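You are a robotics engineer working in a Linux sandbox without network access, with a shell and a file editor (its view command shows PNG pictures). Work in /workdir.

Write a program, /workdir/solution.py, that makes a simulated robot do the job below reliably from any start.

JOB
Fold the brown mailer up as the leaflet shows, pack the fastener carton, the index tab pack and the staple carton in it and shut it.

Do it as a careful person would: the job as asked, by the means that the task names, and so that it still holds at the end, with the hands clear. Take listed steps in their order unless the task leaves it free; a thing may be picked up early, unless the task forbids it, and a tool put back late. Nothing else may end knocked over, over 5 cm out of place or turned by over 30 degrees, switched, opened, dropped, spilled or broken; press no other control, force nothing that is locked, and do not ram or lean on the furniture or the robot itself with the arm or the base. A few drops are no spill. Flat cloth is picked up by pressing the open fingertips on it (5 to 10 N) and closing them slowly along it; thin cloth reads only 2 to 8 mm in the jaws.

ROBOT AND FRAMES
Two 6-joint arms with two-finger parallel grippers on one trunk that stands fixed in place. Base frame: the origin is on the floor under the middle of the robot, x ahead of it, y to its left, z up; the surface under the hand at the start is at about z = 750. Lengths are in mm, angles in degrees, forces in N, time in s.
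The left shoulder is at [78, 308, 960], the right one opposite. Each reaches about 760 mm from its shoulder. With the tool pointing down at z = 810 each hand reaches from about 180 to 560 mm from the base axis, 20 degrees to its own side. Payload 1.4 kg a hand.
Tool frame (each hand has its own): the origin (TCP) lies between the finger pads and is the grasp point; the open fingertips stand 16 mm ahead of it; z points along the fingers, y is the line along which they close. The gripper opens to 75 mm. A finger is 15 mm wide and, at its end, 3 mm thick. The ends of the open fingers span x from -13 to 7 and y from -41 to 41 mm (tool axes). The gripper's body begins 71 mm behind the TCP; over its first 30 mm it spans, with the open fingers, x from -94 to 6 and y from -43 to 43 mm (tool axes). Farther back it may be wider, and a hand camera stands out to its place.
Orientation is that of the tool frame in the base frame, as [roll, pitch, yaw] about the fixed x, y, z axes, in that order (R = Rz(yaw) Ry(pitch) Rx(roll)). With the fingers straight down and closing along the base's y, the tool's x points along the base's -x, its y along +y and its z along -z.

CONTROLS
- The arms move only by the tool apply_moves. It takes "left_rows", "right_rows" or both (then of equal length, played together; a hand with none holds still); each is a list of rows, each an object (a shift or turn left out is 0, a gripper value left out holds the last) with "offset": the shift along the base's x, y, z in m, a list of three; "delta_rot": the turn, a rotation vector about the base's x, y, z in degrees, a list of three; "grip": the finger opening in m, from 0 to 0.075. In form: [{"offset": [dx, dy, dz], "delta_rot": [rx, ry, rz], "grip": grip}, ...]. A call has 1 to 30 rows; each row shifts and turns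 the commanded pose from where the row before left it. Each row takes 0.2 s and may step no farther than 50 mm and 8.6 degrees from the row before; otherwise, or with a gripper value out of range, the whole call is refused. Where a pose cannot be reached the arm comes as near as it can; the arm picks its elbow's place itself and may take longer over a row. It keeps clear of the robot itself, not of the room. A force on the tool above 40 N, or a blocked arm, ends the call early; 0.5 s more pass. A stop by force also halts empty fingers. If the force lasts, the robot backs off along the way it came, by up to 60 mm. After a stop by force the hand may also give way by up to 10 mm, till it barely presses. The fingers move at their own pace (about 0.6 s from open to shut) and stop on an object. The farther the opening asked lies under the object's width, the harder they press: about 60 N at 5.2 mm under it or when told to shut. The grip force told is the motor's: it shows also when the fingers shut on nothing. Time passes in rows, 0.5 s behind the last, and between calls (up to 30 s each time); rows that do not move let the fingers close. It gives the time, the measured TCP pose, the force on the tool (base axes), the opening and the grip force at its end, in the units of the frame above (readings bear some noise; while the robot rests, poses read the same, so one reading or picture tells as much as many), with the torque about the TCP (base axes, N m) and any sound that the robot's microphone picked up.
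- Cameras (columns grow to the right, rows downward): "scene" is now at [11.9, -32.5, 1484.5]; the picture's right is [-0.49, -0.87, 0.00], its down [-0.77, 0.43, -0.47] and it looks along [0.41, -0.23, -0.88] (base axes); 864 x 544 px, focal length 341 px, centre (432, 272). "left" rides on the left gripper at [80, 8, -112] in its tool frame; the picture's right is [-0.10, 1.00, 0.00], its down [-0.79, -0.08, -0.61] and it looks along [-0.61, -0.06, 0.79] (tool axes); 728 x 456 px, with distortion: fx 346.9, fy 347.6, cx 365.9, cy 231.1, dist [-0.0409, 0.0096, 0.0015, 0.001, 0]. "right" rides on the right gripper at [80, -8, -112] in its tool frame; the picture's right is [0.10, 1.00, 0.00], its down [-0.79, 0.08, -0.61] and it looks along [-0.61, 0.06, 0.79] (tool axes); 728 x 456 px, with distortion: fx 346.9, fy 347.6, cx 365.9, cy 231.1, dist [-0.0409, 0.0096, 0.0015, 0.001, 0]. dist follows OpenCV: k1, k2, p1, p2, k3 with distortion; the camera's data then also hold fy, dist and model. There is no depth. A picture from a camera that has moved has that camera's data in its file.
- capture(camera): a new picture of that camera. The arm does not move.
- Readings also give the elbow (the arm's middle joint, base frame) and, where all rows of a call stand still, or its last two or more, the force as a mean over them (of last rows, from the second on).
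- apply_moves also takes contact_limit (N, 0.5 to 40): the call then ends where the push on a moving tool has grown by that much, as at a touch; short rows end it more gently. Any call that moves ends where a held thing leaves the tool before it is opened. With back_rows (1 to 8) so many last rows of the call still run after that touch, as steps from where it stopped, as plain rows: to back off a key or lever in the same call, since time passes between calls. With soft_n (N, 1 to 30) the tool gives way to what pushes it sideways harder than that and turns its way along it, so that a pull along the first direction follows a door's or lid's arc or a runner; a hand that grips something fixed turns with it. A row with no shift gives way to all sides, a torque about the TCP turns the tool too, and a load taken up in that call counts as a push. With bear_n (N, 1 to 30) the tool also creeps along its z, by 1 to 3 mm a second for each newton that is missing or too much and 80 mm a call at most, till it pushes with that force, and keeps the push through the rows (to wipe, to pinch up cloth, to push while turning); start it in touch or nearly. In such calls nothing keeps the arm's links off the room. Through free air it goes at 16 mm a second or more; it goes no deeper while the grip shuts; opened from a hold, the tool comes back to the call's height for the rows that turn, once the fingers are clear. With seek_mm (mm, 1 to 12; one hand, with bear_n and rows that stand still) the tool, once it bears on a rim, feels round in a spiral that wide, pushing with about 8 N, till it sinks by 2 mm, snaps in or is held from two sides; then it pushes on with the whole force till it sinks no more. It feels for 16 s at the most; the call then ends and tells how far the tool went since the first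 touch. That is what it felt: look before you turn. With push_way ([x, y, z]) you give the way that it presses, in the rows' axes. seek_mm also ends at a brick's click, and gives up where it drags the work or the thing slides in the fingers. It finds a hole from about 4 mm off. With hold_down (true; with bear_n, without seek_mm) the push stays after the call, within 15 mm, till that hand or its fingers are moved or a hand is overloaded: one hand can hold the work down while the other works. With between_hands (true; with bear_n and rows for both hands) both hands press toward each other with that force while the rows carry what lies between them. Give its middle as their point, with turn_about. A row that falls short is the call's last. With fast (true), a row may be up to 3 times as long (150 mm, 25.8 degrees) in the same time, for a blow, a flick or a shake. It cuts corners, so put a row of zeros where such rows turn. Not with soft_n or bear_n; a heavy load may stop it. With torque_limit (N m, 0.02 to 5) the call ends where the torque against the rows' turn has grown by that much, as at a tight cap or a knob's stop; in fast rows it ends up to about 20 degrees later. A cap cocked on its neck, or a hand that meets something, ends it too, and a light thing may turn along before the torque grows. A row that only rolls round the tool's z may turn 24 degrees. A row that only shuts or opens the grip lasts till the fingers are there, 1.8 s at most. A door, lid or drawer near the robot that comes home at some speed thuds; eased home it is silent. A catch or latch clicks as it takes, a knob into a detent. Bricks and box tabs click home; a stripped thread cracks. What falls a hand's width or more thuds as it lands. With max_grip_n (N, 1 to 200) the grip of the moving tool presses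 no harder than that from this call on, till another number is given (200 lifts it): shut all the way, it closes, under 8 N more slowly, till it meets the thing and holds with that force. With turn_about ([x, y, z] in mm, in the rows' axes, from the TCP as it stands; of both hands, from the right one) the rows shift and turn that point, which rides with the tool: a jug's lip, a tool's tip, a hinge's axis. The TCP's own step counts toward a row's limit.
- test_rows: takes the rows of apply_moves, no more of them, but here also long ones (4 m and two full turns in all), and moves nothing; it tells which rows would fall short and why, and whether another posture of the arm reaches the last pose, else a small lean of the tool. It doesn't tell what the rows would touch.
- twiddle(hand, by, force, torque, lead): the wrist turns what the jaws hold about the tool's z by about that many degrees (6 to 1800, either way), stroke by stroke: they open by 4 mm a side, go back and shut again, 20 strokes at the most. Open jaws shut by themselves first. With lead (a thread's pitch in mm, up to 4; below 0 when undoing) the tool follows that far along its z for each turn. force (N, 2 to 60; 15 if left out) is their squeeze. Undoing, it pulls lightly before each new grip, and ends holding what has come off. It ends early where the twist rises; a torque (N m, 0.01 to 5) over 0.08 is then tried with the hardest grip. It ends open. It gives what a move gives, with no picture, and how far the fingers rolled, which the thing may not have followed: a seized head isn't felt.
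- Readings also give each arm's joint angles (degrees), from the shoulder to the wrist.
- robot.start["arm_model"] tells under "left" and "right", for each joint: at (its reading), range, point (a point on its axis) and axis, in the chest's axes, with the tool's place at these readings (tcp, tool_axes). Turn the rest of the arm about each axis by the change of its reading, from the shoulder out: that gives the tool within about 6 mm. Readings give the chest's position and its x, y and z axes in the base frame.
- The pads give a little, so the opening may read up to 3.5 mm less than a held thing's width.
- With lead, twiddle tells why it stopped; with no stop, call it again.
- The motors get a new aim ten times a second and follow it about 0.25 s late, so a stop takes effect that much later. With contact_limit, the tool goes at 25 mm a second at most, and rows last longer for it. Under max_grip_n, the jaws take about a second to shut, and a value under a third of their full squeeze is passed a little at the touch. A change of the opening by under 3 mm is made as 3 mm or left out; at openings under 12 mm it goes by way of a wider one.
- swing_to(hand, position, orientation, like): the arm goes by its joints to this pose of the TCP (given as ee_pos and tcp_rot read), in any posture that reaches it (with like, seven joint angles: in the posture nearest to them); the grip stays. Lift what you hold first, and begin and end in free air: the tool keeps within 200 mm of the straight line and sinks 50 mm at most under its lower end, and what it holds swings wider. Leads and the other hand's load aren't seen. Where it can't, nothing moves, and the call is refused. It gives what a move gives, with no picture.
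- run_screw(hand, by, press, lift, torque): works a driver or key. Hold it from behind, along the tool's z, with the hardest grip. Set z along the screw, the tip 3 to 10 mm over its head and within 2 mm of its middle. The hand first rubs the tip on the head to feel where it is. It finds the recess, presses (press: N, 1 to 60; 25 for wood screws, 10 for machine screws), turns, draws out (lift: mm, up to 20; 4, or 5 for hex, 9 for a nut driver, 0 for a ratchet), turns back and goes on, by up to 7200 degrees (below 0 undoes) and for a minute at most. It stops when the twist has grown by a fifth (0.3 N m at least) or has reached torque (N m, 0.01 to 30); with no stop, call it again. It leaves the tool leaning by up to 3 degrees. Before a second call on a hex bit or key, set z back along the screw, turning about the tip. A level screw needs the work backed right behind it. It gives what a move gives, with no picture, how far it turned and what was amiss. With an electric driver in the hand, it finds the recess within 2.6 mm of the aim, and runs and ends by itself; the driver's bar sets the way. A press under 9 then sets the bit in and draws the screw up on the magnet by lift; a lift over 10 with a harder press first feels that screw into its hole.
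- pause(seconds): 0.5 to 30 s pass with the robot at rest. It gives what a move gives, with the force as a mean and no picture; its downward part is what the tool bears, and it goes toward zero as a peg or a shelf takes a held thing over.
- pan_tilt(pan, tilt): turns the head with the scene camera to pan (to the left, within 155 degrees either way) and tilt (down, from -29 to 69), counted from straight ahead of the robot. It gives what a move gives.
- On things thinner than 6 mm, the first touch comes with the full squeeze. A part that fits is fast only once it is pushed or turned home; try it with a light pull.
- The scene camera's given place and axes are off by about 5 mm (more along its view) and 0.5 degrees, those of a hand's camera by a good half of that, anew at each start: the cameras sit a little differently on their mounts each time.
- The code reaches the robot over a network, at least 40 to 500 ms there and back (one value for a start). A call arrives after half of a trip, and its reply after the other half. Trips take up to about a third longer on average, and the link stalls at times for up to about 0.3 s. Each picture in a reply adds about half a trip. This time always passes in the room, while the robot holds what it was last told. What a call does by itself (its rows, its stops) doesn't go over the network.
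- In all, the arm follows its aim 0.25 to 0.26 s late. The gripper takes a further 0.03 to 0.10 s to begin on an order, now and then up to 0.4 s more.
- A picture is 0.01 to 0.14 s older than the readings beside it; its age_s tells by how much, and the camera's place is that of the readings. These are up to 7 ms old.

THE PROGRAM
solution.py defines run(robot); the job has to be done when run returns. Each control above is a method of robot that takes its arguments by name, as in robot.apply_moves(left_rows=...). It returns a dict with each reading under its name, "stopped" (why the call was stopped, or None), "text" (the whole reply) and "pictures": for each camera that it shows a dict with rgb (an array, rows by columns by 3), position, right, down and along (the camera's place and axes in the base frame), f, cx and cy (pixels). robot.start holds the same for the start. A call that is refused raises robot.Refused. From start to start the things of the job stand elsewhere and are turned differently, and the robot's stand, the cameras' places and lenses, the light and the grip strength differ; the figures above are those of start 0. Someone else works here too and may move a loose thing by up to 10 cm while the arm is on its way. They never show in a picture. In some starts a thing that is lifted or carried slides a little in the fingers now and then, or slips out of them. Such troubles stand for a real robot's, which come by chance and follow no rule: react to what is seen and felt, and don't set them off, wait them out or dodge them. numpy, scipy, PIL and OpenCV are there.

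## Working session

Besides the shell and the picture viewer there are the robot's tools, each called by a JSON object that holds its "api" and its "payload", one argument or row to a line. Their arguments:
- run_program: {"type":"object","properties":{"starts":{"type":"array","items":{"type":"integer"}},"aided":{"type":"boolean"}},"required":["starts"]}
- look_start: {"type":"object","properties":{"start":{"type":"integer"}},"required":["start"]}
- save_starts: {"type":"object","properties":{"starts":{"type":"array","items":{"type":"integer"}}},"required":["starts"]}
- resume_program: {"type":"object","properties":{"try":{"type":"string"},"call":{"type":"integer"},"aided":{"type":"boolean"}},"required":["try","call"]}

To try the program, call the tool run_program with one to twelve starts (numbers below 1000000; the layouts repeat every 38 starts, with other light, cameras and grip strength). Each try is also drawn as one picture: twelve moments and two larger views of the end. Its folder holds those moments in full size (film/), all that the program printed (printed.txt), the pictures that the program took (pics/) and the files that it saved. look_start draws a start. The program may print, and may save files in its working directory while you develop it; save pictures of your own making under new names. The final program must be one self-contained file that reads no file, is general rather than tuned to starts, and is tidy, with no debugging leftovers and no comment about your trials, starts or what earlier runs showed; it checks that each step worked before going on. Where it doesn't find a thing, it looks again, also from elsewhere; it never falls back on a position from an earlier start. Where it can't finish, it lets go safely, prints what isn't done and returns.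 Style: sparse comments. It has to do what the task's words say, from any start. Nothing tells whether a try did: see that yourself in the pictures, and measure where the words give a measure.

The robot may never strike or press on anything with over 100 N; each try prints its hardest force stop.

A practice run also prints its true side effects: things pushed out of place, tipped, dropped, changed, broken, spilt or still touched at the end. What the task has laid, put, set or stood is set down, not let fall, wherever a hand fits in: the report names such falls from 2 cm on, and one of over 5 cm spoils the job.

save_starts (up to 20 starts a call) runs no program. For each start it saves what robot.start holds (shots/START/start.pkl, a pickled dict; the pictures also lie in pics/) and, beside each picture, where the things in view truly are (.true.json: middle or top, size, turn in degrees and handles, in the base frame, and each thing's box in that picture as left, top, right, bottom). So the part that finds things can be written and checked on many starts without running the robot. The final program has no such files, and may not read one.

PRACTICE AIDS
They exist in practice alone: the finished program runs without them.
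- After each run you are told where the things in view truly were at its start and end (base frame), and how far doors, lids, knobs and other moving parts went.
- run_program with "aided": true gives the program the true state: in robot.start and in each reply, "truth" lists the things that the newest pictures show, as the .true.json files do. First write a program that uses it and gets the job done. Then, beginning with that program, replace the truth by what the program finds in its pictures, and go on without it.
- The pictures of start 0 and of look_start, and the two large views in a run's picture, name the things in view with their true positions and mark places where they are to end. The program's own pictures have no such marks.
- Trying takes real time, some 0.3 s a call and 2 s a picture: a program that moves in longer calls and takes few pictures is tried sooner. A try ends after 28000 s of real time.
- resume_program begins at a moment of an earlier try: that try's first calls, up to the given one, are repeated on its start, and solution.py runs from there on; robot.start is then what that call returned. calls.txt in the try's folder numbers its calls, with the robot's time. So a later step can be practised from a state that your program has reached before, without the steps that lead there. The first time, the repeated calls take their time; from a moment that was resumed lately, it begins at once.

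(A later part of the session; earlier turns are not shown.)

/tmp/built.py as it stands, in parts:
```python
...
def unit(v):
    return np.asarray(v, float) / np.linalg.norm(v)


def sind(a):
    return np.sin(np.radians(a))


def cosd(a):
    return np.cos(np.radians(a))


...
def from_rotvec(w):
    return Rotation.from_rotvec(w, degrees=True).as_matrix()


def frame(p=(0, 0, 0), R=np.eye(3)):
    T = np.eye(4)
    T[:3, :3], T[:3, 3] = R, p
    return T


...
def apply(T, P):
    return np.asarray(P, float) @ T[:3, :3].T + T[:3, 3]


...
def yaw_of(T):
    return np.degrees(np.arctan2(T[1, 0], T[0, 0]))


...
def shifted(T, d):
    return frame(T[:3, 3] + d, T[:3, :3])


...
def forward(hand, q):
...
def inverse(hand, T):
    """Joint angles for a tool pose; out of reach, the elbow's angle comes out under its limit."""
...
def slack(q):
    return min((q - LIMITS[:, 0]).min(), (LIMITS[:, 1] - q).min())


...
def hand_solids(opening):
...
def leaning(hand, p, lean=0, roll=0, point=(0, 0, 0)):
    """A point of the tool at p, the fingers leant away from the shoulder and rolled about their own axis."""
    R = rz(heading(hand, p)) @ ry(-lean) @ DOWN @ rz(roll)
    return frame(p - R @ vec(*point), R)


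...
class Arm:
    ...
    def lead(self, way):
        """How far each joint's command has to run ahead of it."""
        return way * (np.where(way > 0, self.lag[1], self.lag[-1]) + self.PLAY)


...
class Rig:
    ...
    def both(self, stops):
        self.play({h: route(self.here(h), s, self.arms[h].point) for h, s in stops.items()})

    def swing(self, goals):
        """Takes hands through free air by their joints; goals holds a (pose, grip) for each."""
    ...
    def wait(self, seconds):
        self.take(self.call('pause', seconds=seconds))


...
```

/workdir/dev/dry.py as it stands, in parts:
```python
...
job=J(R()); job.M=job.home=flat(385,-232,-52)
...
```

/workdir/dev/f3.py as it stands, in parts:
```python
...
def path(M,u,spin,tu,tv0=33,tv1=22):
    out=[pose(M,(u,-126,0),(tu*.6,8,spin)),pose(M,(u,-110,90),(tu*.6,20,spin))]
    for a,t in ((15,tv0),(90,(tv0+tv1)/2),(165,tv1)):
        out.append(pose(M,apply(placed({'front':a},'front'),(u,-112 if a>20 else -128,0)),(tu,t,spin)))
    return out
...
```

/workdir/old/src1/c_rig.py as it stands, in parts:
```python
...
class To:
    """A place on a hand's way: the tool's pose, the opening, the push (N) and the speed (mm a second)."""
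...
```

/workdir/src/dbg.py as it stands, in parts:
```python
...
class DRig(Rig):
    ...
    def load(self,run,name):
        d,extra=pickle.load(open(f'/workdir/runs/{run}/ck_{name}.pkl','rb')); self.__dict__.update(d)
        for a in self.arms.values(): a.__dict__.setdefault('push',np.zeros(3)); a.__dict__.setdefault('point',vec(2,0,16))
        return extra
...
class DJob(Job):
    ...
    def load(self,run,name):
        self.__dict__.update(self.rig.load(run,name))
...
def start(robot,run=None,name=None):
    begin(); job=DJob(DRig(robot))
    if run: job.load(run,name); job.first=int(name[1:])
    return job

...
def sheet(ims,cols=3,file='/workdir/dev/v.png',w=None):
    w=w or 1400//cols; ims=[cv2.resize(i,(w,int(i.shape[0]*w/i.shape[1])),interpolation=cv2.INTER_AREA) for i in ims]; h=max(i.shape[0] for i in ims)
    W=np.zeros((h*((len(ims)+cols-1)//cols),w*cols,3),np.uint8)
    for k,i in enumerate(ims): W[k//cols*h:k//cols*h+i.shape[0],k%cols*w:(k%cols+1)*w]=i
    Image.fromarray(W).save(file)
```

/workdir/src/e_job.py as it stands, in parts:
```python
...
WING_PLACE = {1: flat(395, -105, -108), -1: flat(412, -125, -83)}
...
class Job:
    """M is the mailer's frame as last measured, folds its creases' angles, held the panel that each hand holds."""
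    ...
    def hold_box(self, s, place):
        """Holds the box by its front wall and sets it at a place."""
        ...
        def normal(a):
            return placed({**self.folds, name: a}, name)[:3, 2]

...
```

```bash
cd /workdir; sed -n 670,700p runs/062_start75/calls.txt | cut -c1-200; ls runs/062_start75 | tail -30; ls runs/062_start75/film
```

```text
670 1264.2 s apply_moves
671 1265.2 s apply_moves
672 1266.9 s apply_moves
673 1269.8 s apply_moves
674 1273.9 s apply_moves
675 1279.1 s apply_moves
676 1279.3 s capture
677 1284.5 s apply_moves
678 1286.6 s apply_moves
679 1288.4 s apply_moves
680 1289.7 s apply_moves
681 1290.7 s apply_moves
682 1291.8 s apply_moves
683 1294.1 s apply_moves
684 1294.2 s capture
685 1296.8 s apply_moves
686 1298.0 s apply_moves
687 1299.7 s apply_moves
688 1304.8 s apply_moves
689 1304.9 s capture
690 1305.6 s capture
691 1311.0 s apply_moves
692 1313.3 s apply_moves
693 1315.2 s apply_moves
694 1316.4 s apply_moves
695 1317.5 s apply_moves
696 1318.6 s apply_moves
697 1320.6 s apply_moves
698 1320.8 s capture
699 1323.3 s apply_moves
700 1324.6 s apply_moves
v_654_hover_left.jpg
v_654_hover_left.pkl
v_659_located_scene.jpg
v_659_located_scene.pkl
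v_661_located_scene.jpg
v_661_located_scene.pkl
v_666_over_left.jpg
v_666_over_left.pkl
v_676_located_scene.jpg
v_676_located_scene.pkl
v_684_trouble_scene.jpg
v_684_trouble_scene.pkl
v_689_located_scene.jpg
v_689_located_scene.pkl
v_690_located_scene.jpg
v_690_located_scene.pkl
v_698_trouble_scene.jpg
v_698_trouble_scene.pkl
v_703_located_scene.jpg
v_703_located_scene.pkl
v_704_located_scene.jpg
v_704_located_scene.pkl
v_712_trouble_scene.jpg
v_712_trouble_scene.pkl
v_717_located_scene.jpg
v_717_located_scene.pkl
v_718_located_scene.jpg
v_718_located_scene.pkl
v_726_trouble_scene.jpg
v_726_trouble_scene.pkl
00_0s.png
01_392s.png
02_591s.png
03_846s.png
04_957s.png
05_1032s.png
06_1081s.png
07_1161s.png
08_1294s.png
09_1332s.png
10_1358s.png
11_1385s.png
```

```bash
cd /workdir; cat dev/dry.py; cat > /tmp/l.py <<'E'
import sys,pickle,glob; sys.path.insert(0,'/workdir/src')
from dbg import *
d,e=pickle.load(open(f'runs/062_start75/ck_s11.pkl','rb'))
rig=DRig.__new__(DRig); rig.__dict__.update(d); job=Job(rig); job.__dict__.update(e)
print(job.M[:3,3],yaw_of(job.M),job.folds)
def send(plans):
    for h,plan in plans.items():
        arm=rig.arms[h]
        for aim,way,grip,push in plan:
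            T=forward(h,aim+arm.offset); C=forward(h,aim+arm.offset+arm.lead(way)-way*vec(.5,1.3,1.1,1.3,1.,.9))
            pts=np.vstack([apply(inv(job.M)@T,S) for S in hand_solids(grip)])
            print(apply(inv(job.M)@T,TIP),apply(inv(job.M)@C,TIP),aim,'low',pts[pts[:,2].argmin()])
            arm.aim,arm.way,arm.grip,arm.push=aim,way,grip,push; arm.q=aim
    print('--')
rig.send=send
job.locate=lambda *a,**k:None; job.note=lambda *a,**k:None
try: job.hold_box(-1,WING_PLACE[1])
except Trouble as t: print(t)
E
python3 /tmp/l.py
```

```text
import sys; sys.path.insert(0,'/workdir/dev'); sys.path.insert(0,'/workdir/src')
from fake import *
import e_job
class R(FakeRig):
    def play(self,paths,free=False):
        for h,p in paths.items():
            for r in p:
                q=inverse(h,r.T)
                if slack(q)<-1: print('UNREACH',h,r.T[:3,3],q)
        super().play(paths,free)
        for h,a in self.arms.items():
            a.opening=a.grip if a.grip>0 else (job.thick if h==job.hand or job.hand is None else a.opening)
class J(Job):
    thick=2.5; hand=None
    def note(self,tag,*c,view=None): self.rig.rows=[]; print(tag,end='; ')
    def locate(self,*a,**k): pass
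    def picture(self): return None
    def peel(self,u): self.rig.arms['right'].point=vec(6,20,16); self.over('right',self.to('right',(u,-134,0),(6,6,-6),40)); self.folds['back']=8
    def roll_side(self,s):
        self.thick=9; super().roll_side(s)
    def seat_wall(self,h,sq,v,c):
        super().seat_wall(h,sq,v,c); self.rig.clicks+=2*(v==28)
    def find_goods(self,n): self.thick=GOODS[n][0][1]; return flat(400,190,88,758)
    def crease_wing(self,s): self.thick=2.5; super().crease_wing(s)
job=J(R()); job.M=job.home=flat(385,-232,-52)
e_job.find_carton=lambda *a: flat(400,190,88,758); R.look=lambda s,n: None
for w,st,d in job.steps()[1:]:
    print('\n##',w); st(); print(job.held)
job.back_off()
[ 374.4 -130.   750. ] -70.81231625353138 {'base': np.float64(0.0), 'front': np.float64(86.16354300417032), 'back': np.float64(88.31449014331857), 'lid': np.float64(1.026809527848634), 'flap': 0.0, 'right front ear': 90, 'right back ear': 90, 'right wing': 0.0, 'right outer': 90, 'right top': 90, 'right inner': 90, 'left front ear': 90, 'left back ear': 90, 'left wing': 0.0, 'left outer': 90, 'left top': 90, 'left inner': 90}
[-577.6   74.8  189.9] [-576.3   71.7  183.2] [-36.3   2.7 106.4  69.9  88.5   1. ] low [-594.7   69.2  189.9]
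[-565.9   83.   185.2] [-564.7   79.8  178.4] [-33.2   2.7 107.2  67.8  88.2   0.7] low [-583.4   78.5  185. ]
[-551.5   91.8  179.7] [-550.4   88.4  172.9] [-29.7   2.7 108.2  65.4  87.9   0.2] low [-569.2   88.6  179.4]
[-534.   100.7  173.8] [-533.1   97.1  166.9] [-25.7   2.8 109.4  62.6  87.5  -0.3] low [-551.9   98.8  173.4]
[-513.4  108.9  167.4] [-512.8  105.1  160.5] [-21.3   2.8 110.7  59.6  87.1  -0.9] low [-531.4  108.7  166.9]
[-489.8  115.8  160.8] [-489.5  111.7  153.8] [-16.5   2.8 112.1  56.3  86.6  -1.5] low [-507.7  117.3  160.2]
[-463.3  120.6  154.1] [-463.4  116.4  147.1] [-11.3   2.8 113.6  52.7  86.1  -2.1] low [-481.   124.   153.4]
[-434.5  122.7  147.5] [-435.   118.3  140.4] [ -5.9   2.9 115.1  49.   85.6  -2.8] low [-451.7  128.   146.7]
[-403.9  121.5  141.1] [-404.9  116.9  133.9] [ -0.3   2.9 116.7  45.1  85.   -3.5] low [-420.4  128.6  140.2]
[-372.3  116.5  135. ] [-373.8  111.9  127.8] [  5.4   2.9 118.4  41.2  84.5  -4.2] low [-387.8  125.5  134.1]
[-340.6  107.6  129.3] [-342.6  103.   122.1] [ 11.2   3.  120.1  37.2  83.9  -4.9] low [-355.   118.4  128.4]
[-309.7   94.9  124.2] [-312.3   90.4  116.9] [ 16.9   3.  121.7  33.3  83.4  -5.7] low [-322.7  107.3  123.3]
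[-280.5   78.8  119.7] [-283.6   74.4  112.3] [ 22.5   3.  123.3  29.5  82.8  -6.4] low [-292.    92.6  118.8]
[-253.8   59.9  115.7] [-257.3   55.7  108.4] [ 27.9   3.1 124.9  25.7  82.3  -7.1] low [-263.7   74.9  114.9]
[-229.9   39.   112.4] [-234.   35.  105.] [ 33.1   3.1 126.4  22.2  81.8  -7.7] low [-238.2   55.   111.6]
[-209.4   16.9  109.6] [-213.9   13.2  102.3] [ 37.9   3.1 127.8  18.9  81.3  -8.3] low [-216.1   33.7  108.9]
[-192.3   -5.3  107.4] [-197.1   -8.7  100. ] [ 42.3   3.1 129.1  15.8  80.9  -8.9] low [-197.4   12.   106.8]
[-178.4  -26.8  105.6] [-183.5  -29.9   98.3] [ 46.3   3.2 130.2  13.1  80.5  -9.4] low [-182.1   -9.2  105.1]
[-167.5  -46.8  104.3] [-172.9  -49.7   96.9] [ 49.9   3.2 131.2  10.6  80.2  -9.8] low [-169.9  -29.   103.8]
[-159.2  -64.7  103.3] [-164.8  -67.3   95.9] [ 52.9   3.2 132.1   8.6  79.9 -10.2] low [-160.5  -46.8  102.9]
[-153.2  -80.   102.5] [-158.9  -82.4   95.2] [ 55.4   3.2 132.8   6.8  79.6 -10.5] low [-153.5  -65.   102.2]
[-153.2  -80.   102.5] [-158.9  -82.4   95.2] [ 55.4   3.2 132.8   6.8  79.6 -10.5] low [-153.5  -65.   102.2]
--
[-144.3  -77.6  103.1] [-145.3  -78.   101.6] [ 55.6   5.  130.8   7.   80.1 -10.6] low [-144.7  -95.6  102.6]
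[-131.   -74.2  103.5] [-132.1  -74.6  101.9] [ 56.    7.6 127.7   7.4  80.9 -10.7] low [-131.4  -92.2  102.8]
[-115.2  -70.3  103.3] [-116.3  -70.9  101.7] [ 56.5  10.7 124.    7.7  81.7 -10.8] low [-115.6  -88.3  102.4]
[-99.6 -66.8 102.4] [-100.6  -67.4  100.8] [ 56.9  13.8 120.4   8.1  82.6 -10.9] low [-100.   -84.7  101.3]
[-86.5 -64.  101.1] [-87.6 -64.7  99.5] [ 57.3  16.4 117.3   8.4  83.4 -11.1] low [-86.9 -81.9  99.8]
[-77.9 -62.3 100. ] [-79.  -63.   98.4] [ 57.5  18.2 115.2   8.6  83.9 -11.1] low [-78.3 -80.2  98.5]
[-77.9 -62.3 100. ] [-79.  -63.   98.4] [ 57.5  18.2 115.2   8.6  83.9 -11.1] low [-78.3 -80.2  98.5]
--
[-77.9 -62.3  86.2] [-83.7 -64.5  78.5] [ 57.5  19.8 116.6   5.6  83.9 -11.1] low [-78.3 -80.2  84.7]
[-77.9 -62.3  72.4] [-84.  -64.6  64.9] [ 57.5  21.6 117.9   2.6  83.9 -11.1] low [-78.3 -80.2  70.9]
[-72.2 -61.8  65.1] [-68.7 -62.2  65.8] [ 57.6  23.6 116.9   1.5  83.9 -11. ] low [-72.6 -79.7  63.6]
[-66.5 -61.3  57.8] [-63.1 -62.1  58.5] [ 57.7  25.6 115.9   0.5  84.  -10.9] low [-66.9 -79.2  56.3]
[-60.8 -60.8  50.6] [-57.4 -61.8  51.2] [ 57.9  27.5 114.8  -0.4  84.1 -10.8] low [-61.2 -78.7  49.1]
[-55.2 -60.3  43.3] [-51.7 -61.3  43.9] [ 58.   29.5 113.7  -1.2  84.1 -10.8] low [-55.5 -78.3  41.8]
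--
[-55.2 -60.3  43.3] [-51.2 -62.8  43.8] [ 58.   29.5 113.7  -1.2  84.1 -10.8] low [-55.5 -78.3  41.8]
[-55.2 -60.3  43.3] [-51.2 -62.8  43.8] [ 58.   29.5 113.7  -1.2  84.1 -10.8] low [-55.5 -78.3  41.8]
--
[-55.2 -60.3  43.3] [-50.7 -64.3  43.6] [ 58.   29.5 113.7  -1.2  84.1 -10.8] low [-55.5 -78.3  41.8]
[-55.2 -60.3  43.3] [-50.7 -64.3  43.6] [ 58.   29.5 113.7  -1.2  84.1 -10.8] low [-55.5 -78.3  41.8]
--
[-55.2 -60.3  43.3] [-50.2 -65.8  43.5] [ 58.   29.5 113.7  -1.2  84.1 -10.8] low [-55.5 -78.3  41.8]
[-55.2 -60.3  43.3] [-50.2 -65.8  43.5] [ 58.   29.5 113.7  -1.2  84.1 -10.8] low [-55.5 -78.3  41.8]
--
[-55.2 -60.3  43.3] [-50.2 -65.8  43.5] [ 58.   29.5 113.7  -1.2  84.1 -10.8] low [-55.5 -74.3  42. ]
[-55.2 -60.3  43.3] [-50.2 -65.8  43.5] [ 58.   29.5 113.7  -1.2  84.1 -10.8] low [-55.5 -70.3  42.3]
[-55.2 -60.3  43.3] [-50.2 -65.8  43.5] [ 58.   29.5 113.7  -1.2  84.1 -10.8] low [-55.5 -67.3  42.5]
[-55.2 -60.3  43.3] [-50.2 -65.8  43.5] [ 58.   29.5 113.7  -1.2  84.1 -10.8] low [-55.5 -63.3  42.8]
[-55.2 -60.3  43.3] [-50.2 -65.8  43.5] [ 58.   29.5 113.7  -1.2  84.1 -10.8] low [-55.5 -63.3  42.8]
[-55.2 -60.3  43.3] [-50.2 -65.8  43.5] [ 58.   29.5 113.7  -1.2  84.1 -10.8] low [-55.5 -63.3  42.8]
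[-55.2 -60.3  43.3] [-50.2 -65.8  43.5] [ 58.   29.5 113.7  -1.2  84.1 -10.8] low [-55.5 -63.3  42.8]
--
the front is not between the fingers
```

```bash
cd /workdir; for s in 74 65 66 67 68 69 70 72; do echo == $s; grep -E " (lid 5[0-9]|lid 65|tucked|down|pressed)" runs/062_start$s/out.txt | grep -v located | tail -n +1 | sed -E 's/ (lfe|rfe|lbe|rbe|lo|ro|lt|rt|li|ri|lw|rw)=[0-9.]+//g' | grep -E "T=" | head -6 | cut -c1-200; done; python3 - <<'E'
import sys; sys.path.insert(0,'/workdir/src')
from dbg import *
import glob
fs=[f'runs/062_start74/v_{n}_scene.jpg' for n in ('565_entered','567_tucked','570_pressed')]+sorted(glob.glob('runs/062_start70/v_*entered*jpg'))+sorted(glob.glob('runs/062_start70/v_*tucked*jpg'))
sheet([np.array(Image.open(f))[130:400,230:560] for f in fs],3)
E
```

```text
== 74
#562 1097s lid 53.0 0.1 -5.6: M=387,-93,751 -80 t0 L=52.1 T=114.6  L[ -3.  -20.5 103.4]o45 R[30.6 61.4 25.8]o0
#563 1098s lid 59.0 -0.4 -6.0: M=388,-93,751 -81 t0 L=58.7 T=114.6  L[ -3.1 -22.6  94.1]o45 R[30.6 62.  25.7]o0
#564 1099s lid 65.0 -1.0 -6.3: M=388,-93,751 -81 t0 L=64.6 T=114.6  L[ -2.7 -25.5  85.3]o45 R[30.6 62.  25.5]o0
#567 1101s tucked: M=387,-94,751 -80 t0 L=71.7 T=68.3  L[  3.6 -47.1  82.7]o60 R[30.5 62.2 25.6]o0
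#568 1103s down: M=387,-94,751 -80 t0 L=84.7 T=60.5  L[  0.6 -48.3  64.2]o60 R[30.4 62.  25.7]o0
#570 1104s pressed: M=387,-94,751 -80 t0 L=85.2 T=58.3  L[  0.2 -47.9  62.3]o60 R[30.3 62.  25.7]o0
== 65
#514 1106s lid 53.0 0.6 -0.5: M=395,-109,751 -83 t0 L=50.8 T=114.6  L[  0.3 -21.  107.6]o45 R[30.  61.5 23.2]o0
#515 1107s lid 59.0 0.6 -0.2: M=395,-109,751 -83 t0 L=56.5 T=114.5  L[  0.1 -24.1  99.2]o45 R[29.9 61.5 23.3]o0
#516 1109s lid 65.0 0.5 -1.0: M=395,-109,751 -83 t0 L=62.5 T=114.5  L[  0.1 -27.1  89.8]o45 R[29.8 61.5 23.3]o0
#519 1112s tucked: M=393,-107,751 -83 t0 L=73.4 T=102.2  L[  0.5 -46.5  83.5]o60 R[29.7 61.6 23.5]o0
#522 1115s pressed: M=393,-107,751 -83 t0 T=88.4  L[ -1.7 -51.2  57.3]o60 R[29.5 61.4 23.7]o0
== 66
#594 1240s lid 53.0 0.3 -1.6: M=395,-103,751 -81 t0 L=49.0 T=114.8  L[ -1.1 -19.6 107.7]o45 R[30.  62.1 19.7]o0
#595 1241s lid 59.0 0.1 -2.8: M=395,-103,751 -81 t0 L=55.6 T=114.8  L[ -0.8 -24.   98.3]o45 R[30.  62.1 19.8]o0
#596 1242s lid 65.0 -0.1 -3.5: M=396,-102,751 -82 t0 L=62.4 T=114.8  L[ -1.3 -25.   88.3]o45 R[30.1 63.  20.2]o0
#599 1245s tucked: M=396,-102,751 -82 t0 L=66.5 T=104.7  L[  2.2 -40.6  89.4]o60 R[30.  63.  20.3]o0
#600 1248s down: M=396,-102,751 -82 t0 T=88.4  L[ -4.5 -50.   56.1]o60 R[29.9 62.9 20.4]o0
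#602 1248s pressed: M=396,-102,751 -82 t0 T=88.4  L[ -5.1 -50.3  55.2]o60 R[29.9 62.9 20.5]o0
== 67
#534 1037s lid 53.0 0.2 2.1: M=397,-108,751 -82 t0 L=46.9 T=114.8  L[ -2.1 -18.4 111.5]o45 R[29.9 62.8 23.5]o0
#535 1038s lid 59.0 0.2 0.6: M=397,-108,751 -82 t0 L=53.9 T=114.8  L[ -2.1 -22.6 101.6]o45 R[29.8 62.9 23.5]o0
#536 1039s lid 65.0 0.1 -0.7: M=398,-108,751 -82 t0 L=60.8 T=114.7  L[ -1.8 -25.2  91.4]o45 R[29.8 63.4 23.4]o0
#539 1042s tucked: M=398,-108,751 -82 t0 L=65.3 T=105.1  L[  1.9 -41.4  90.5]o60 R[29.7 63.4 23.5]o0
#540 1044s down: M=397,-108,751 -82 t0 T=88.4  L[ -6.1 -50.9  57. ]o60 R[29.7 63.3 23.6]o0
#542 1045s pressed: M=397,-108,751 -82 t0 T=88.4  L[ -6.1 -51.7  56.1]o60 R[29.6 63.2 23.7]o0
== 68
#609 1128s lid 53.0 -0.2 -3.2: M=406,-107,751 -82 t0 L=51.7 T=114.7  L[ -3.3 -20.2 105.8]o45 R[29.6 62.4 22.2]o0
#610 1129s lid 59.0 -0.4 -2.6: M=406,-107,751 -82 t0 L=57.4 T=114.9  L[ -3.2 -23.3  97.8]o45 R[29.5 62.4 22.3]o0
#611 1130s lid 65.0 -0.6 -2.6: M=407,-107,752 -83 t0 L=63.4 T=114.9  L[ -3.4 -24.9  88.8]o45 R[29.5 62.7 22.4]o0
#614 1132s tucked: M=406,-107,751 -83 t0 L=70.4 T=103.5  L[  0.2 -42.6  84.9]o60 R[29.2 63.2 22.6]o0
#615 1134s down: M=406,-107,751 -83 t0 T=88.4  L[ -5.3 -48.7  57.3]o60 R[29.1 63.  22.7]o0
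#617 1134s pressed: M=406,-107,751 -83 t0 T=88.4  L[ -5.6 -49.7  56.4]o60 R[29.1 63.  22.7]o0
== 69
#586 1175s lid 53.0 -0.9 -9.7: M=411,-103,751 -83 t0 L=58.1 T=110.4  L[ -5.6 -18.2  97.9]o45 R[29.7 67.2 22.4]o0
#587 1176s lid 59.0 -1.5 -8.3: M=411,-103,751 -83 t0 L=62.8 T=111.0  L[ -5.4 -20.6  91.1]o45 R[29.7 67.2 22.5]o0
#588 1177s lid 65.0 -1.9 -5.9: M=411,-103,751 -83 t0 L=66.9 T=111.1  L[ -5.4 -22.7  85. ]o45 R[29.8 67.2 22.5]o0
#591 1180s tucked: M=409,-106,751 -83 t0 L=75.3 T=101.2  L[  3.2 -43.5  79.4]o60 R[29.6 67.  22.4]o0
#592 1182s down: M=409,-106,751 -83 t0 T=88.4  L[ -1.5 -49.5  56.5]o60 R[29.5 66.8 22.5]o0
#594 1183s pressed: M=409,-106,751 -83 t0 T=88.3  L[ -1.3 -49.5  55.4]o60 R[29.5 66.8 22.6]o0
== 70
#626 1249s lid 53.0 -0.3 -0.5: M=409,-101,751 -82 t0 L=51.7 T=114.8  L[ -1.8 -19.2 105.4]o44 R[30.2 62.4 22.4]o0
#627 1250s lid 59.0 -0.4 -1.5: M=409,-101,751 -82 t0 L=58.0 T=114.8  L[ -1.9 -23.   96.3]o44 R[30.1 62.5 22.5]o0
#628 1251s lid 65.0 -0.6 -2.3: M=409,-101,751 -82 t0 L=64.2 T=114.8  L[ -1.9 -25.5  86.9]o43 R[30.  62.5 22.7]o0
#631 1254s tucked: M=408,-101,751 -82 t0 L=74.1 T=101.9  L[ -0.2 -46.6  79.9]o60 R[29.5 62.9 22.8]o0
#632 1256s down: M=408,-101,751 -82 t0 T=88.4  L[ -1.5 -52.5  55.9]o60 R[29.4 62.9 23. ]o0
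#634 1257s pressed: M=408,-101,751 -82 t0 T=88.4  L[ -2.  -52.8  55.1]o60 R[29.4 62.9 23.1]o0
== 72
#540 1092s lid 53.0 -0.7 -8.3: M=382,-112,751 -84 t0 L=57.3 T=110.1  L[ -0.3 -23.9  99.4]o45 R[30.4 65.1 22.3]o0
#541 1093s lid 59.0 -1.2 -6.1: M=382,-112,751 -84 t0 L=61.6 T=110.1  L[ -0.3 -26.6  93. ]o45 R[30.5 65.1 22.3]o0
#542 1094s lid 65.0 -1.4 -3.3: M=383,-112,751 -84 t0 L=65.5 T=110.8  L[ -0.4 -27.5  86.6]o45 R[30.8 65.5 22.2]o0
#545 1097s tucked: M=383,-111,751 -85 t0 L=75.0 T=101.4  L[  3.2 -47.2  80.2]o60 R[30.8 65.9 22.2]o0
#546 1099s down: M=383,-111,751 -85 t0 T=88.4  L[ -0.9 -52.3  56.6]o60 R[30.7 65.7 22.3]o0
#548 1100s pressed: M=383,-111,751 -85 t0 T=88.4  L[ -0.6 -52.   55.9]o60 R[30.7 65.7 22.3]o0
```

View /workdir/dev/v.png

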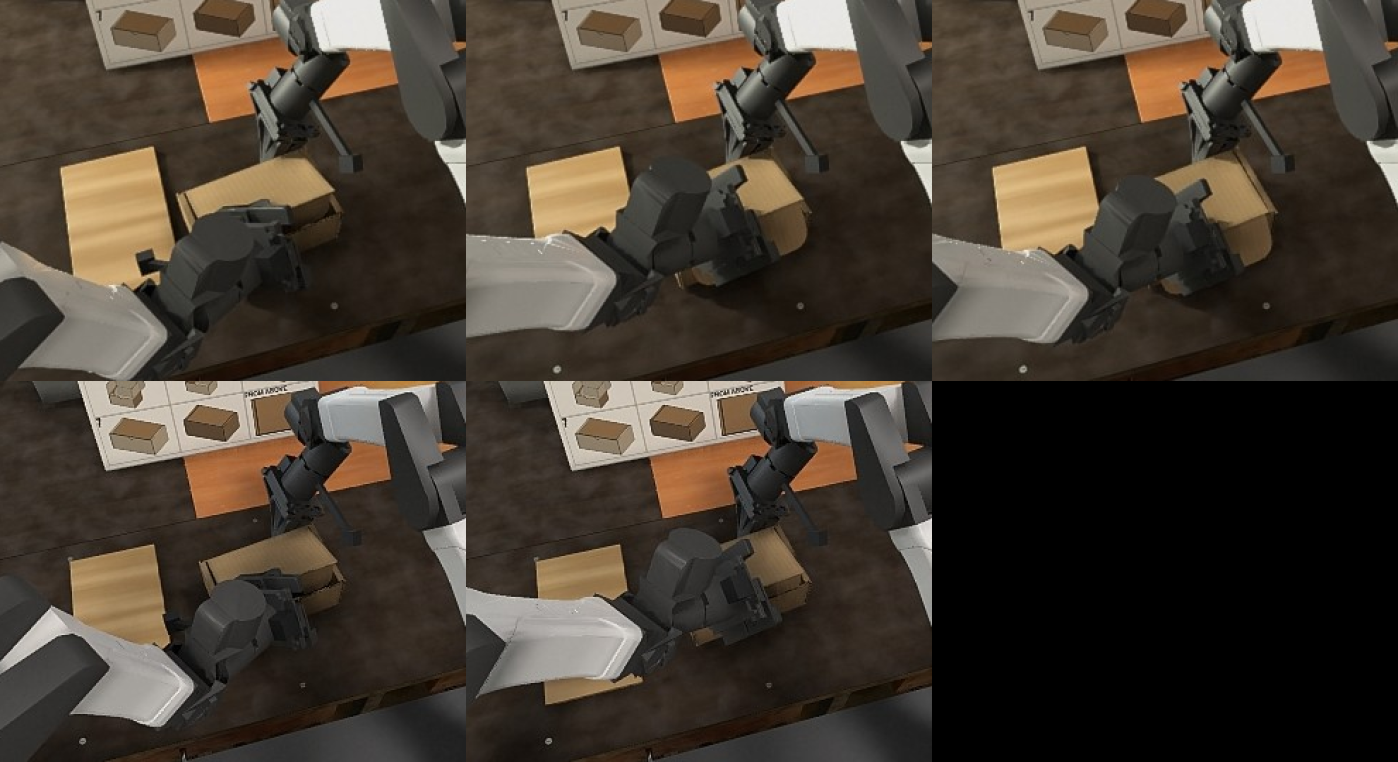

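```bash
cd /workdir; cat > solution.py <<'E'
import sys; sys.path.insert(0,'/workdir/src')
from dbg import *
def run(robot):
    job=start(robot); rig=job.rig; rng=np.random.default_rng(1); log=[]
    def pose(h):
        s=1 if h=='left' else -1
        while True:
            p=vec(rng.uniform(260,640),s*rng.uniform(170,480),rng.uniform(860,990))
            T=leaning(h,p,rng.uniform(-5,45),rng.uniform(-70,70),TIP)
            T=frame(T[:3,3],from_rotvec(rng.normal(size=3)*(12,0,0))@T[:3,:3])
            q=inverse(h,T)
            if slack(q)>10 and q[2]>42: return T
    def rec(kind):
        for h,a in rig.arms.items(): log.append((h,kind,a.aim.copy(),a.way.copy(),inverse(h,a.command),a.q.copy()))
    for k in range(26):
        lag={h:{w:a.lag[w].copy() for w in (1,-1)} for h,a in rig.arms.items()}
        rig.swing({h:(pose(h),40) for h in HANDS}); rec('swing')
        for h,a in rig.arms.items(): a.lag=lag[h]
        for speed,far in ((60,35),(20,12),(20,4)):
            try: rig.both({h:[To(shifted(a.goal,far*unit(rng.normal(size=3))),speed=speed)] for h,a in rig.arms.items()}); rec(f'move{far}')
            except Trouble as t: print(t)
        if k%3==0: rig.wait(3); rec('wait')
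    pickle.dump(log,open('lag.pkl','wb'))
E
```

```text
(no output)
```

{"api": "run_program", "payload": {
  "starts": [75,74,66],
  "aided": true
}}

```text
start 75: the program ran to its end; ended at 241 s after 113 calls; force stops 0; side effects: none; picture: runs/063_start75/film.png
truly, at the start (base frame, mm): brown mailer middle [445.0, -273.0, 751.0], turned -87.0 degrees; fastener carton middle [423.0, 101.0, 766.0], turned -94.0 degrees; brown mailer inside top [449.0, -273.0, 753.0], turned -87.0 degrees; index tab pack middle [508.0, 100.0, 766.0], turned -90.0 degrees; staple carton middle [593.0, 100.0, 766.0], turned -87.0 degrees; brown mailer left front ear middle [348.0, -162.0, 751.0], turned to -0.0 degrees (shut 90.0, open 0.0); brown mailer front wall middle [353.0, -278.0, 751.0], turned to 0.0 degrees (shut 90.0, open 0.0); brown mailer left outer wall middle [438.0, -145.0, 751.0], turned to -0.0 degrees (shut 90.0, open 0.0); brown mailer left wall top middle [436.0, -107.0, 751.0], turned to 0.0 degrees (shut 90.0, open 0.0); brown mailer left inner wall middle [434.0, -70.0, 751.0], turned to 0.0 degrees (shut 90.0, open 0.0); brown mailer right front ear middle [361.0, -393.0, 751.0], turned to -0.0 degrees (shut 90.0, open 0.0); brown mailer left back ear middle [529.0, -152.0, 751.0], turned to 0.0 degrees (shut 90.0, open 0.0); brown mailer back wall middle [537.0, -268.0, 751.0], turned to -0.0 degrees (shut 90.0, open 0.0); brown mailer right outer wall middle [452.0, -401.0, 751.0], turned to -0.0 degrees (shut 90.0, open 0.0); brown mailer right wall top middle [454.0, -438.0, 751.0], turned to 0.0 degrees (shut 90.0, open 0.0); brown mailer right back ear middle [542.0, -383.0, 751.0], turned to 0.0 degrees (shut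 90.0, open 0.0)
truly, at the end (base frame, mm): brown mailer middle [445.0, -273.0, 751.0], turned -87.0 degrees; fastener carton middle [423.0, 101.0, 766.0], turned -94.0 degrees; brown mailer inside top [449.0, -273.0, 753.0], turned -87.0 degrees; index tab pack middle [508.0, 100.0, 766.0], turned -90.0 degrees; staple carton middle [593.0, 100.0, 766.0], turned -87.0 degrees; goods board middle [508.0, 100.0, 754.0], turned -90.0 degrees; brown mailer left lid wing middle [621.0, -155.0, 751.0], turned to 0.0 degrees (shut 90.0, open 0.0); brown mailer lid middle [627.0, -263.0, 751.0], turned to -0.0 degrees (shut 90.0, open 0.0); brown mailer left back ear middle [529.0, -152.0, 751.0], turned to 0.0 degrees (shut 90.0, open 0.0); brown mailer back wall middle [537.0, -268.0, 751.0], turned to -0.0 degrees (shut 90.0, open 0.0); index card middle [760.0, 420.0, 751.0], turned -87.0 degrees; brown mailer tuck flap middle [714.0, -258.0, 751.0], turned to -0.0 degrees (shut 90.0, open 0.0); brown mailer left outer wall middle [438.0, -145.0, 751.0], turned to -0.0 degrees (shut 90.0, open 0.0); brown mailer right lid wing middle [633.0, -370.0, 751.0], turned to 0.0 degrees (shut 90.0, open 0.0); brown mailer left wall top middle [436.0, -107.0, 751.0], turned to 0.0 degrees (shut 90.0, open 0.0); brown mailer right back ear middle [542.0, -383.0, 751.0], turned to 0.0 degrees (shut 90.0, open 0.0)
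truly, parts that move: brown mailer left front ear turns from 90 (shut) to 0 (open) degrees: -0 at the start, -0 to -0 on the way, -0 at the end; brown mailer front wall turns from 90 (shut) to 0 (open) degrees: 0 at the start, 0 to 0 on the way, 0 at the end; brown mailer left outer wall turns from 90 (shut) to 0 (open) degrees: -0 at the start, -0 to -0 on the way, -0 at the end; brown mailer left wall top turns from 90 (shut) to 0 (open) degrees: 0 at the start, 0 to 0 on the way, 0 at the end; brown mailer left inner wall turns from 90 (shut) to 0 (open) degrees: 0 at the start, 0 to 0 on the way, 0 at the end; brown mailer right front ear turns from 90 (shut) to 0 (open) degrees: -0 at the start, -0 to -0 on the way, -0 at the end; brown mailer left back ear turns from 90 (shut) to 0 (open) degrees: 0 at the start, 0 to 0 on the way, 0 at the end; brown mailer back wall turns from 90 (shut) to 0 (open) degrees: -0 at the start, -0 to -0 on the way, -0 at the end

start 74: the program ran to its end; ended at 239 s after 113 calls; force stops 0; side effects: none; picture: runs/063_start74/film.png
truly, at the start (base frame, mm): brown mailer middle [392.0, -262.0, 751.0], turned -83.0 degrees; fastener carton middle [350.0, 98.0, 766.0], turned -92.0 degrees; brown mailer inside top [396.0, -261.0, 753.0], turned -83.0 degrees; index tab pack middle [435.0, 100.0, 766.0], turned -89.0 degrees; staple carton middle [520.0, 102.0, 766.0], turned -85.0 degrees; brown mailer left front ear middle [287.0, -159.0, 751.0], turned to -0.0 degrees (shut 90.0, open 0.0); brown mailer left outer wall middle [375.0, -135.0, 751.0], turned to -0.0 degrees (shut 90.0, open 0.0); brown mailer front wall middle [301.0, -274.0, 751.0], turned to 0.0 degrees (shut 90.0, open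 0.0); brown mailer left wall top middle [371.0, -97.0, 751.0], turned to 0.0 degrees (shut 90.0, open 0.0); brown mailer left back ear middle [467.0, -136.0, 751.0], turned to 0.0 degrees (shut 90.0, open 0.0); brown mailer left inner wall middle [366.0, -60.0, 751.0], turned to 0.0 degrees (shut 90.0, open 0.0); brown mailer back wall middle [483.0, -250.0, 751.0], turned to -0.0 degrees (shut 90.0, open 0.0); brown mailer right front ear middle [317.0, -388.0, 751.0], turned to -0.0 degrees (shut 90.0, open 0.0); brown mailer right outer wall middle [408.0, -389.0, 751.0], turned to -0.0 degrees (shut 90.0, open 0.0); brown mailer right back ear middle [496.0, -365.0, 751.0], turned to 0.0 degrees (shut 90.0, open 0.0); brown mailer left lid wing middle [559.0, -132.0, 751.0], turned to 0.0 degrees (shut 90.0, open 0.0)
truly, at the end (base frame, mm): brown mailer middle [392.0, -262.0, 751.0], turned -83.0 degrees; fastener carton middle [350.0, 98.0, 766.0], turned -92.0 degrees; brown mailer inside top [396.0, -261.0, 753.0], turned -83.0 degrees; index tab pack middle [435.0, 100.0, 766.0], turned -89.0 degrees; staple carton middle [520.0, 102.0, 766.0], turned -85.0 degrees; index card middle [660.0, 420.0, 751.0], turned -87.0 degrees; brown mailer lid middle [573.0, -239.0, 751.0], turned to -0.0 degrees (shut 90.0, open 0.0); brown mailer tuck flap middle [659.0, -228.0, 751.0], turned to -0.0 degrees (shut 90.0, open 0.0); brown mailer left lid wing middle [559.0, -132.0, 751.0], turned to 0.0 degrees (shut 90.0, open 0.0); rubber stamp middle [760.0, 430.0, 789.0], turned -85.0 degrees; brown mailer back wall middle [483.0, -250.0, 751.0], turned to -0.0 degrees (shut 90.0, open 0.0); brown mailer left back ear middle [467.0, -136.0, 751.0], turned to 0.0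 degrees (shut 90.0, open 0.0); brown mailer right lid wing middle [586.0, -345.0, 751.0], turned to 0.0 degrees (shut 90.0, open 0.0); goods board middle [435.0, 100.0, 754.0], turned -89.0 degrees; mailer leaflet middle [835.0, -125.0, 883.0], turned -90.0 degrees; brown mailer right back ear middle [496.0, -365.0, 751.0], turned to 0.0 degrees (shut 90.0, open 0.0)
truly, parts that move: brown mailer left front ear turns from 90 (shut) to 0 (open) degrees: -0 at the start, -0 to -0 on the way, -0 at the end; brown mailer left outer wall turns from 90 (shut) to 0 (open) degrees: -0 at the start, -0 to -0 on the way, -0 at the end; brown mailer front wall turns from 90 (shut) to 0 (open) degrees: 0 at the start, 0 to 0 on the way, 0 at the end; brown mailer left wall top turns from 90 (shut) to 0 (open) degrees: 0 at the start, 0 to 0 on the way, 0 at the end; brown mailer left back ear turns from 90 (shut) to 0 (open) degrees: 0 at the start, 0 to 0 on the way, 0 at the end; brown mailer left inner wall turns from 90 (shut) to 0 (open) degrees: 0 at the start, 0 to 0 on the way, 0 at the end; brown mailer back wall turns from 90 (shut) to 0 (open) degrees: -0 at the start, -0 to -0 on the way, -0 at the end; brown mailer right front ear turns from 90 (shut) to 0 (open) degrees: -0 at the start, -0 to -0 on the way, -0 at the end

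start 66: the program ran to its end; ended at 258 s after 113 calls; force stops 0; side effects: none; picture: runs/063_start66/film.png
truly, at the start (base frame, mm): brown mailer middle [329.0, -212.0, 751.0], turned -108.0 degrees; fastener carton middle [340.0, 140.0, 766.0], turned -93.0 degrees; brown mailer inside top [333.0, -214.0, 753.0], turned -108.0 degrees; index tab pack middle [425.0, 140.0, 766.0], turned -90.0 degrees; staple carton middle [510.0, 140.0, 766.0], turned -87.0 degrees; brown mailer left front ear middle [278.0, -75.0, 751.0], turned to -0.0 degrees (shut 90.0, open 0.0); brown mailer front wall middle [242.0, -185.0, 751.0], turned to 0.0 degrees (shut 90.0, open 0.0); brown mailer left outer wall middle [368.0, -90.0, 751.0], turned to -0.0 degrees (shut 90.0, open 0.0); brown mailer left wall top middle [379.0, -54.0, 751.0], turned to 0.0 degrees (shut 90.0, open 0.0); brown mailer left back ear middle [450.0, -129.0, 751.0], turned to 0.0 degrees (shut 90.0, open 0.0); brown mailer left inner wall middle [390.0, -19.0, 751.0], turned to 0.0 degrees (shut 90.0, open 0.0); brown mailer back wall middle [417.0, -240.0, 751.0], turned to -0.0 degrees (shut 90.0, open 0.0); brown mailer right front ear middle [208.0, -295.0, 751.0], turned to -0.0 degrees (shut 90.0, open 0.0); brown mailer right outer wall middle [291.0, -334.0, 751.0], turned to -0.0 degrees (shut 90.0, open 0.0); brown mailer right back ear middle [381.0, -350.0, 751.0], turned to 0.0 degrees (shut 90.0, open 0.0); brown mailer right wall top middle [279.0, -371.0, 751.0], turned to 0.0 degrees (shut 90.0, open 0.0)
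truly, at the end (base frame, mm): brown mailer middle [329.0, -212.0, 751.0], turned -108.0 degrees; fastener carton middle [340.0, 140.0, 766.0], turned -93.0 degrees; brown mailer inside top [333.0, -214.0, 753.0], turned -108.0 degrees; index tab pack middle [425.0, 140.0, 766.0], turned -90.0 degrees; staple carton middle [510.0, 140.0, 766.0], turned -87.0 degrees; index card middle [660.0, 470.0, 751.0], turned -87.0 degrees; goods board middle [425.0, 140.0, 754.0], turned -90.0 degrees; brown mailer left lid wing middle [536.0, -165.0, 751.0], turned to 0.0 degrees (shut 90.0, open 0.0); brown mailer tuck flap middle [586.0, -293.0, 751.0], turned to -0.0 degrees (shut 90.0, open 0.0); brown mailer lid middle [503.0, -267.0, 751.0], turned to -0.0 degrees (shut 90.0, open 0.0); rubber stamp middle [760.0, 480.0, 789.0], turned -85.0 degrees; brown mailer left back ear middle [450.0, -129.0, 751.0], turned to 0.0 degrees (shut 90.0, open 0.0); mailer leaflet middle [833.0, -89.0, 883.0], turned -90.0 degrees; brown mailer back wall middle [417.0, -240.0, 751.0], turned to -0.0 degrees (shut 90.0, open 0.0); brown mailer right lid wing middle [471.0, -370.0, 751.0], turned to 0.0 degrees (shut 90.0, open 0.0); brown mailer left outer wall middle [368.0, -90.0, 751.0], turned to -0.0 degrees (shut 90.0, open 0.0)
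truly, parts that move: brown mailer left front ear turns from 90 (shut) to 0 (open) degrees: -0 at the start, -0 to -0 on the way, -0 at the end; brown mailer front wall turns from 90 (shut) to 0 (open) degrees: 0 at the start, 0 to 0 on the way, 0 at the end; brown mailer left outer wall turns from 90 (shut) to 0 (open) degrees: -0 at the start, -0 to -0 on the way, -0 at the end; brown mailer left wall top turns from 90 (shut) to 0 (open) degrees: 0 at the start, 0 to 0 on the way, 0 at the end; brown mailer left back ear turns from 90 (shut) to 0 (open) degrees: 0 at the start, 0 to 0 on the way, 0 at the end; brown mailer left inner wall turns from 90 (shut) to 0 (open) degrees: 0 at the start, 0 to 0 on the way, 0 at the end; brown mailer back wall turns from 90 (shut) to 0 (open) degrees: -0 at the start, -0 to -0 on the way, -0 at the end; brown mailer right front ear turns from 90 (shut) to 0 (open) degrees: -0 at the start, -0 to -0 on the way, -0 at the end
```

```bash
cd /workdir; cat > dev/lagfit.py <<'E'
import sys,pickle; sys.path.insert(0,'/workdir/src')
from dbg import *
np.set_printoptions(precision=2)
def loads(q):
    # horizontal levers of elbow, wrist, tool about each pitch joint
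    a=q[1]; b=q[1]+q[2]-90; c=b+q[3]
    up=264*sind(a); fore=245*cosd(b)+60*sind(b); hand=cosd(c)
    return up/264,fore/252,hand
for s in (75,74,66):
  L=pickle.load(open(f'runs/063_start{s}/lag.pkl','rb'))
  for h in HANDS:
    R=[r for r in L if r[0]==h]
    kind=np.array([r[1] for r in R]); aim,way,cmd,q=[np.array([r[k] for r in R]) for k in (2,3,4,5)]
    err=cmd-q; dq=np.vstack([np.zeros(6),np.diff(q,axis=0)]); X=np.array([loads(x) for x in q])
    print(s,h)
    for j in range(6):
        m=(np.abs(dq[:,j])>.4)&(kind!='wait')&(np.abs(way[:,j])==1); w=way[m,j]; e=err[m,j]
        A=np.c_[w,np.ones(m.sum())]; c=np.linalg.lstsq(A,e,rcond=None)[0]
        A2=np.c_[w,np.ones(m.sum()),X[m],w[:,None]*X[m]]; c2=np.linalg.lstsq(A2,e,rcond=None)[0]
        ks=[(kind[m]==k) for k in ('swing','move35','move12')]
        print('  j',j+1,m.sum(),c,'sd %.2f'%(e-A@c).std(),c2,'sd %.2f'%(e-A2@c2).std(),'by kind',np.array([((e-A2@c2)*w)[k].mean() for k in ks]), 'creep %.2f'%np.abs(dq[kind=='wait',j]).mean())
E
python3 dev/lagfit.py
```

```text
75 left
  j 1 89 [ 0.39 -0.08] sd 0.19 [ 0.63  0.59  0.01 -0.65 -0.11 -0.01 -0.18 -0.13] sd 0.18 by kind [-0.04  0.    0.08] creep 0.04
  j 2 86 [1.21 0.16] sd 0.47 [-0.2  -0.43 -0.24  0.43  0.08  1.3   1.19  0.36] sd 0.27 by kind [-0.09 -0.01  0.08] creep 0.08
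  j 3 93 [ 1.1  -0.51] sd 0.42 [-0.63  0.81 -0.41 -1.2  -0.22  0.14  1.47  0.66] sd 0.35 by kind [-0.08  0.02  0.09] creep 0.16
  j 4 84 [1.4  0.13] sd 0.38 [ 0.91 -1.78  0.46  1.74  0.45  0.21  0.32  0.34] sd 0.31 by kind [-0.13  0.13  0.05] creep 0.13
  j 5 66 [ 1.13 -0.05] sd 0.18 [ 1.12  0.3  -0.02 -0.29 -0.19 -0.06 -0.03  0.11] sd 0.18 by kind [-0.04  0.11 -0.02] creep 0.05
  j 6 86 [ 1.   -0.06] sd 0.21 [ 0.75 -0.29  0.08  0.28 -0.13 -0.08  0.33 -0.12] sd 0.20 by kind [-0.07  0.14 -0.  ] creep 0.04
75 right
  j 1 86 [0.38 0.12] sd 0.25 [ 1.16 -0.09 -0.07  0.22  0.   -0.04 -0.75 -0.16] sd 0.25 by kind [-0.03  0.13 -0.05] creep 0.04
  j 2 86 [ 1.18 -0.24] sd 0.56 [ 1.99 -2.47 -0.28  2.27 -0.    1.25 -1.01  0.25] sd 0.37 by kind [-0.07  0.02  0.01] creep 0.08
  j 3 88 [ 1.13 -0.27] sd 0.39 [ 0.24  0.77  0.01 -0.98 -0.18 -0.18  0.79  0.32] sd 0.37 by kind [-0.01  0.04 -0.02] creep 0.11
  j 4 89 [1.37 0.14] sd 0.41 [ 2.48  1.4   0.08 -1.39  0.25 -0.09 -1.27  0.35] sd 0.39 by kind [-0.07  0.25 -0.04] creep 0.10
  j 5 63 [1.03 0.09] sd 0.24 [ 1.28  0.68  0.01 -0.54 -0.14  0.05 -0.26 -0.01] sd 0.24 by kind [-0.03  0.19 -0.12] creep 0.03
  j 6 80 [0.98 0.18] sd 0.31 [ 1.44 -0.04 -0.04  0.28 -0.11 -0.12 -0.41 -0.14] sd 0.30 by kind [-0.07  0.22 -0.1 ] creep 0.07
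74 left
  j 1 91 [ 0.51 -0.04] sd 0.19 [ 0.79  0.67  0.05 -0.61 -0.33  0.03 -0.27 -0.02] sd 0.17 by kind [-0.01 -0.01  0.01] creep 0.04
  j 2 90 [1.14 0.12] sd 0.40 [ 1.08 -0.54 -0.18  0.61 -0.02  0.89 -0.14  0.2 ] sd 0.27 by kind [ 0.06 -0.   -0.08] creep 0.07
  j 3 92 [ 1.02 -0.27] sd 0.47 [-0.42 -0.86  0.17  0.43  0.39 -0.03  1.49  0.07] sd 0.45 by kind [ 0.06  0.03 -0.11] creep 0.05
  j 4 85 [ 1.43 -0.06] sd 0.37 [ 1.86 -0.12  0.01  0.04  0.08  0.06 -0.6   0.32] sd 0.36 by kind [-0.04  0.19 -0.13] creep 0.11
  j 5 67 [ 0.88 -0.06] sd 0.19 [ 0.89 -0.15  0.02  0.13 -0.08  0.04 -0.05  0.09] sd 0.19 by kind [-0.04  0.07 -0.03] creep 0.07
  j 6 88 [ 0.97 -0.03] sd 0.22 [ 1.08 -0.49  0.04  0.58 -0.26 -0.07 -0.1   0.03] sd 0.21 by kind [ 0.    0.09 -0.07] creep 0.07
74 right
  j 1 88 [ 0.38 -0.12] sd 0.29 [-0.13  0.64  0.09 -0.82  0.05  0.01  0.5   0.11] sd 0.28 by kind [-0.06 -0.02  0.11] creep 0.05
  j 2 86 [ 1.21 -0.2 ] sd 0.47 [ 0.42  0.67 -0.42 -0.74 -0.4   1.05  0.69  0.15] sd 0.27 by kind [-0.01 -0.09  0.13] creep 0.04
  j 3 90 [ 1.08 -0.09] sd 0.44 [-0.6  -1.51  0.42  1.28  0.43  0.02  1.7   0.22] sd 0.40 by kind [ 0.01 -0.09  0.1 ] creep 0.13
  j 4 97 [ 1.17 -0.08] sd 0.34 [ 1.36  1.76 -0.26 -1.84 -0.07  0.14 -0.34  0.37] sd 0.31 by kind [-0.24  0.2   0.04] creep 0.15
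  j 5 65 [ 1.01 -0.05] sd 0.27 [ 1.54  1.93  0.04 -2.07  0.01 -0.08 -0.6   0.13] sd 0.25 by kind [-0.    0.06 -0.07] creep 0.02
  j 6 79 [ 1.   -0.02] sd 0.25 [ 1.33  0.67  0.16 -0.73 -0.02  0.13 -0.35 -0.03] sd 0.25 by kind [ 0.01  0.1  -0.03] creep 0.05
66 left
  j 1 90 [0.46 0.01] sd 0.14 [ 0.8  -0.14  0.    0.14  0.03 -0.09 -0.33 -0.02] sd 0.14 by kind [-0.01  0.03 -0.01] creep 0.09
  j 2 88 [1.37 0.1 ] sd 0.45 [ 0.94 -1.42  0.12  1.41  0.05  1.09  0.13  0.34] sd 0.26 by kind [-0.03 -0.03  0.1 ] creep 0.11
  j 3 85 [ 1.32 -0.44] sd 0.44 [-0.32  0.08 -0.32 -0.42 -0.06  0.3   1.44  0.41] sd 0.40 by kind [-0.11  0.06  0.07] creep 0.17
  j 4 82 [1.56 0.03] sd 0.45 [ 1.07 -1.    0.35  0.81  0.48  0.21  0.26  0.52] sd 0.39 by kind [-0.14  0.26 -0.08] creep 0.13
  j 5 67 [ 0.96 -0.  ] sd 0.22 [ 1.35 -0.35 -0.09  0.22  0.31 -0.02 -0.34 -0.17] sd 0.20 by kind [-0.06  0.12 -0.07] creep 0.08
  j 6 84 [1.02 0.  ] sd 0.21 [ 1.12 -0.65  0.05  0.65  0.06 -0.13 -0.06 -0.07] sd 0.21 by kind [-0.02  0.1  -0.07] creep 0.06
66 right
  j 1 87 [0.42 0.  ] sd 0.16 [ 0.53  0.44  0.04 -0.4  -0.13 -0.04 -0.07 -0.08] sd 0.16 by kind [-0.04  0.02  0.04] creep 0.04
  j 2 88 [ 1.16 -0.25] sd 0.48 [ 1.19 -1.74 -0.31  1.61 -0.23  1.08 -0.15  0.13] sd 0.30 by kind [-0.07  0.01  0.1 ] creep 0.03
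  j 3 89 [ 1.1  -0.12] sd 0.41 [-0.17  0.47  0.29 -0.87  0.56 -0.24  1.32  0.12] sd 0.37 by kind [-0.04 -0.03  0.15] creep 0.09
  j 4 96 [ 1.38 -0.05] sd 0.33 [ 2.8   1.72 -0.04 -1.71 -0.23  0.01 -1.52  0.18] sd 0.32 by kind [-0.12  0.29 -0.06] creep 0.10
  j 5 63 [1.16 0.05] sd 0.19 [ 0.83  0.95  0.07 -0.85 -0.18 -0.05  0.25  0.19] sd 0.18 by kind [-0.06  0.15 -0.04] creep 0.03
  j 6 83 [1.05 0.05] sd 0.21 [ 0.92 -0.1  -0.01  0.21 -0.1  -0.22  0.17 -0.03] sd 0.19 by kind [ 0.02  0.12 -0.06] creep 0.05
```

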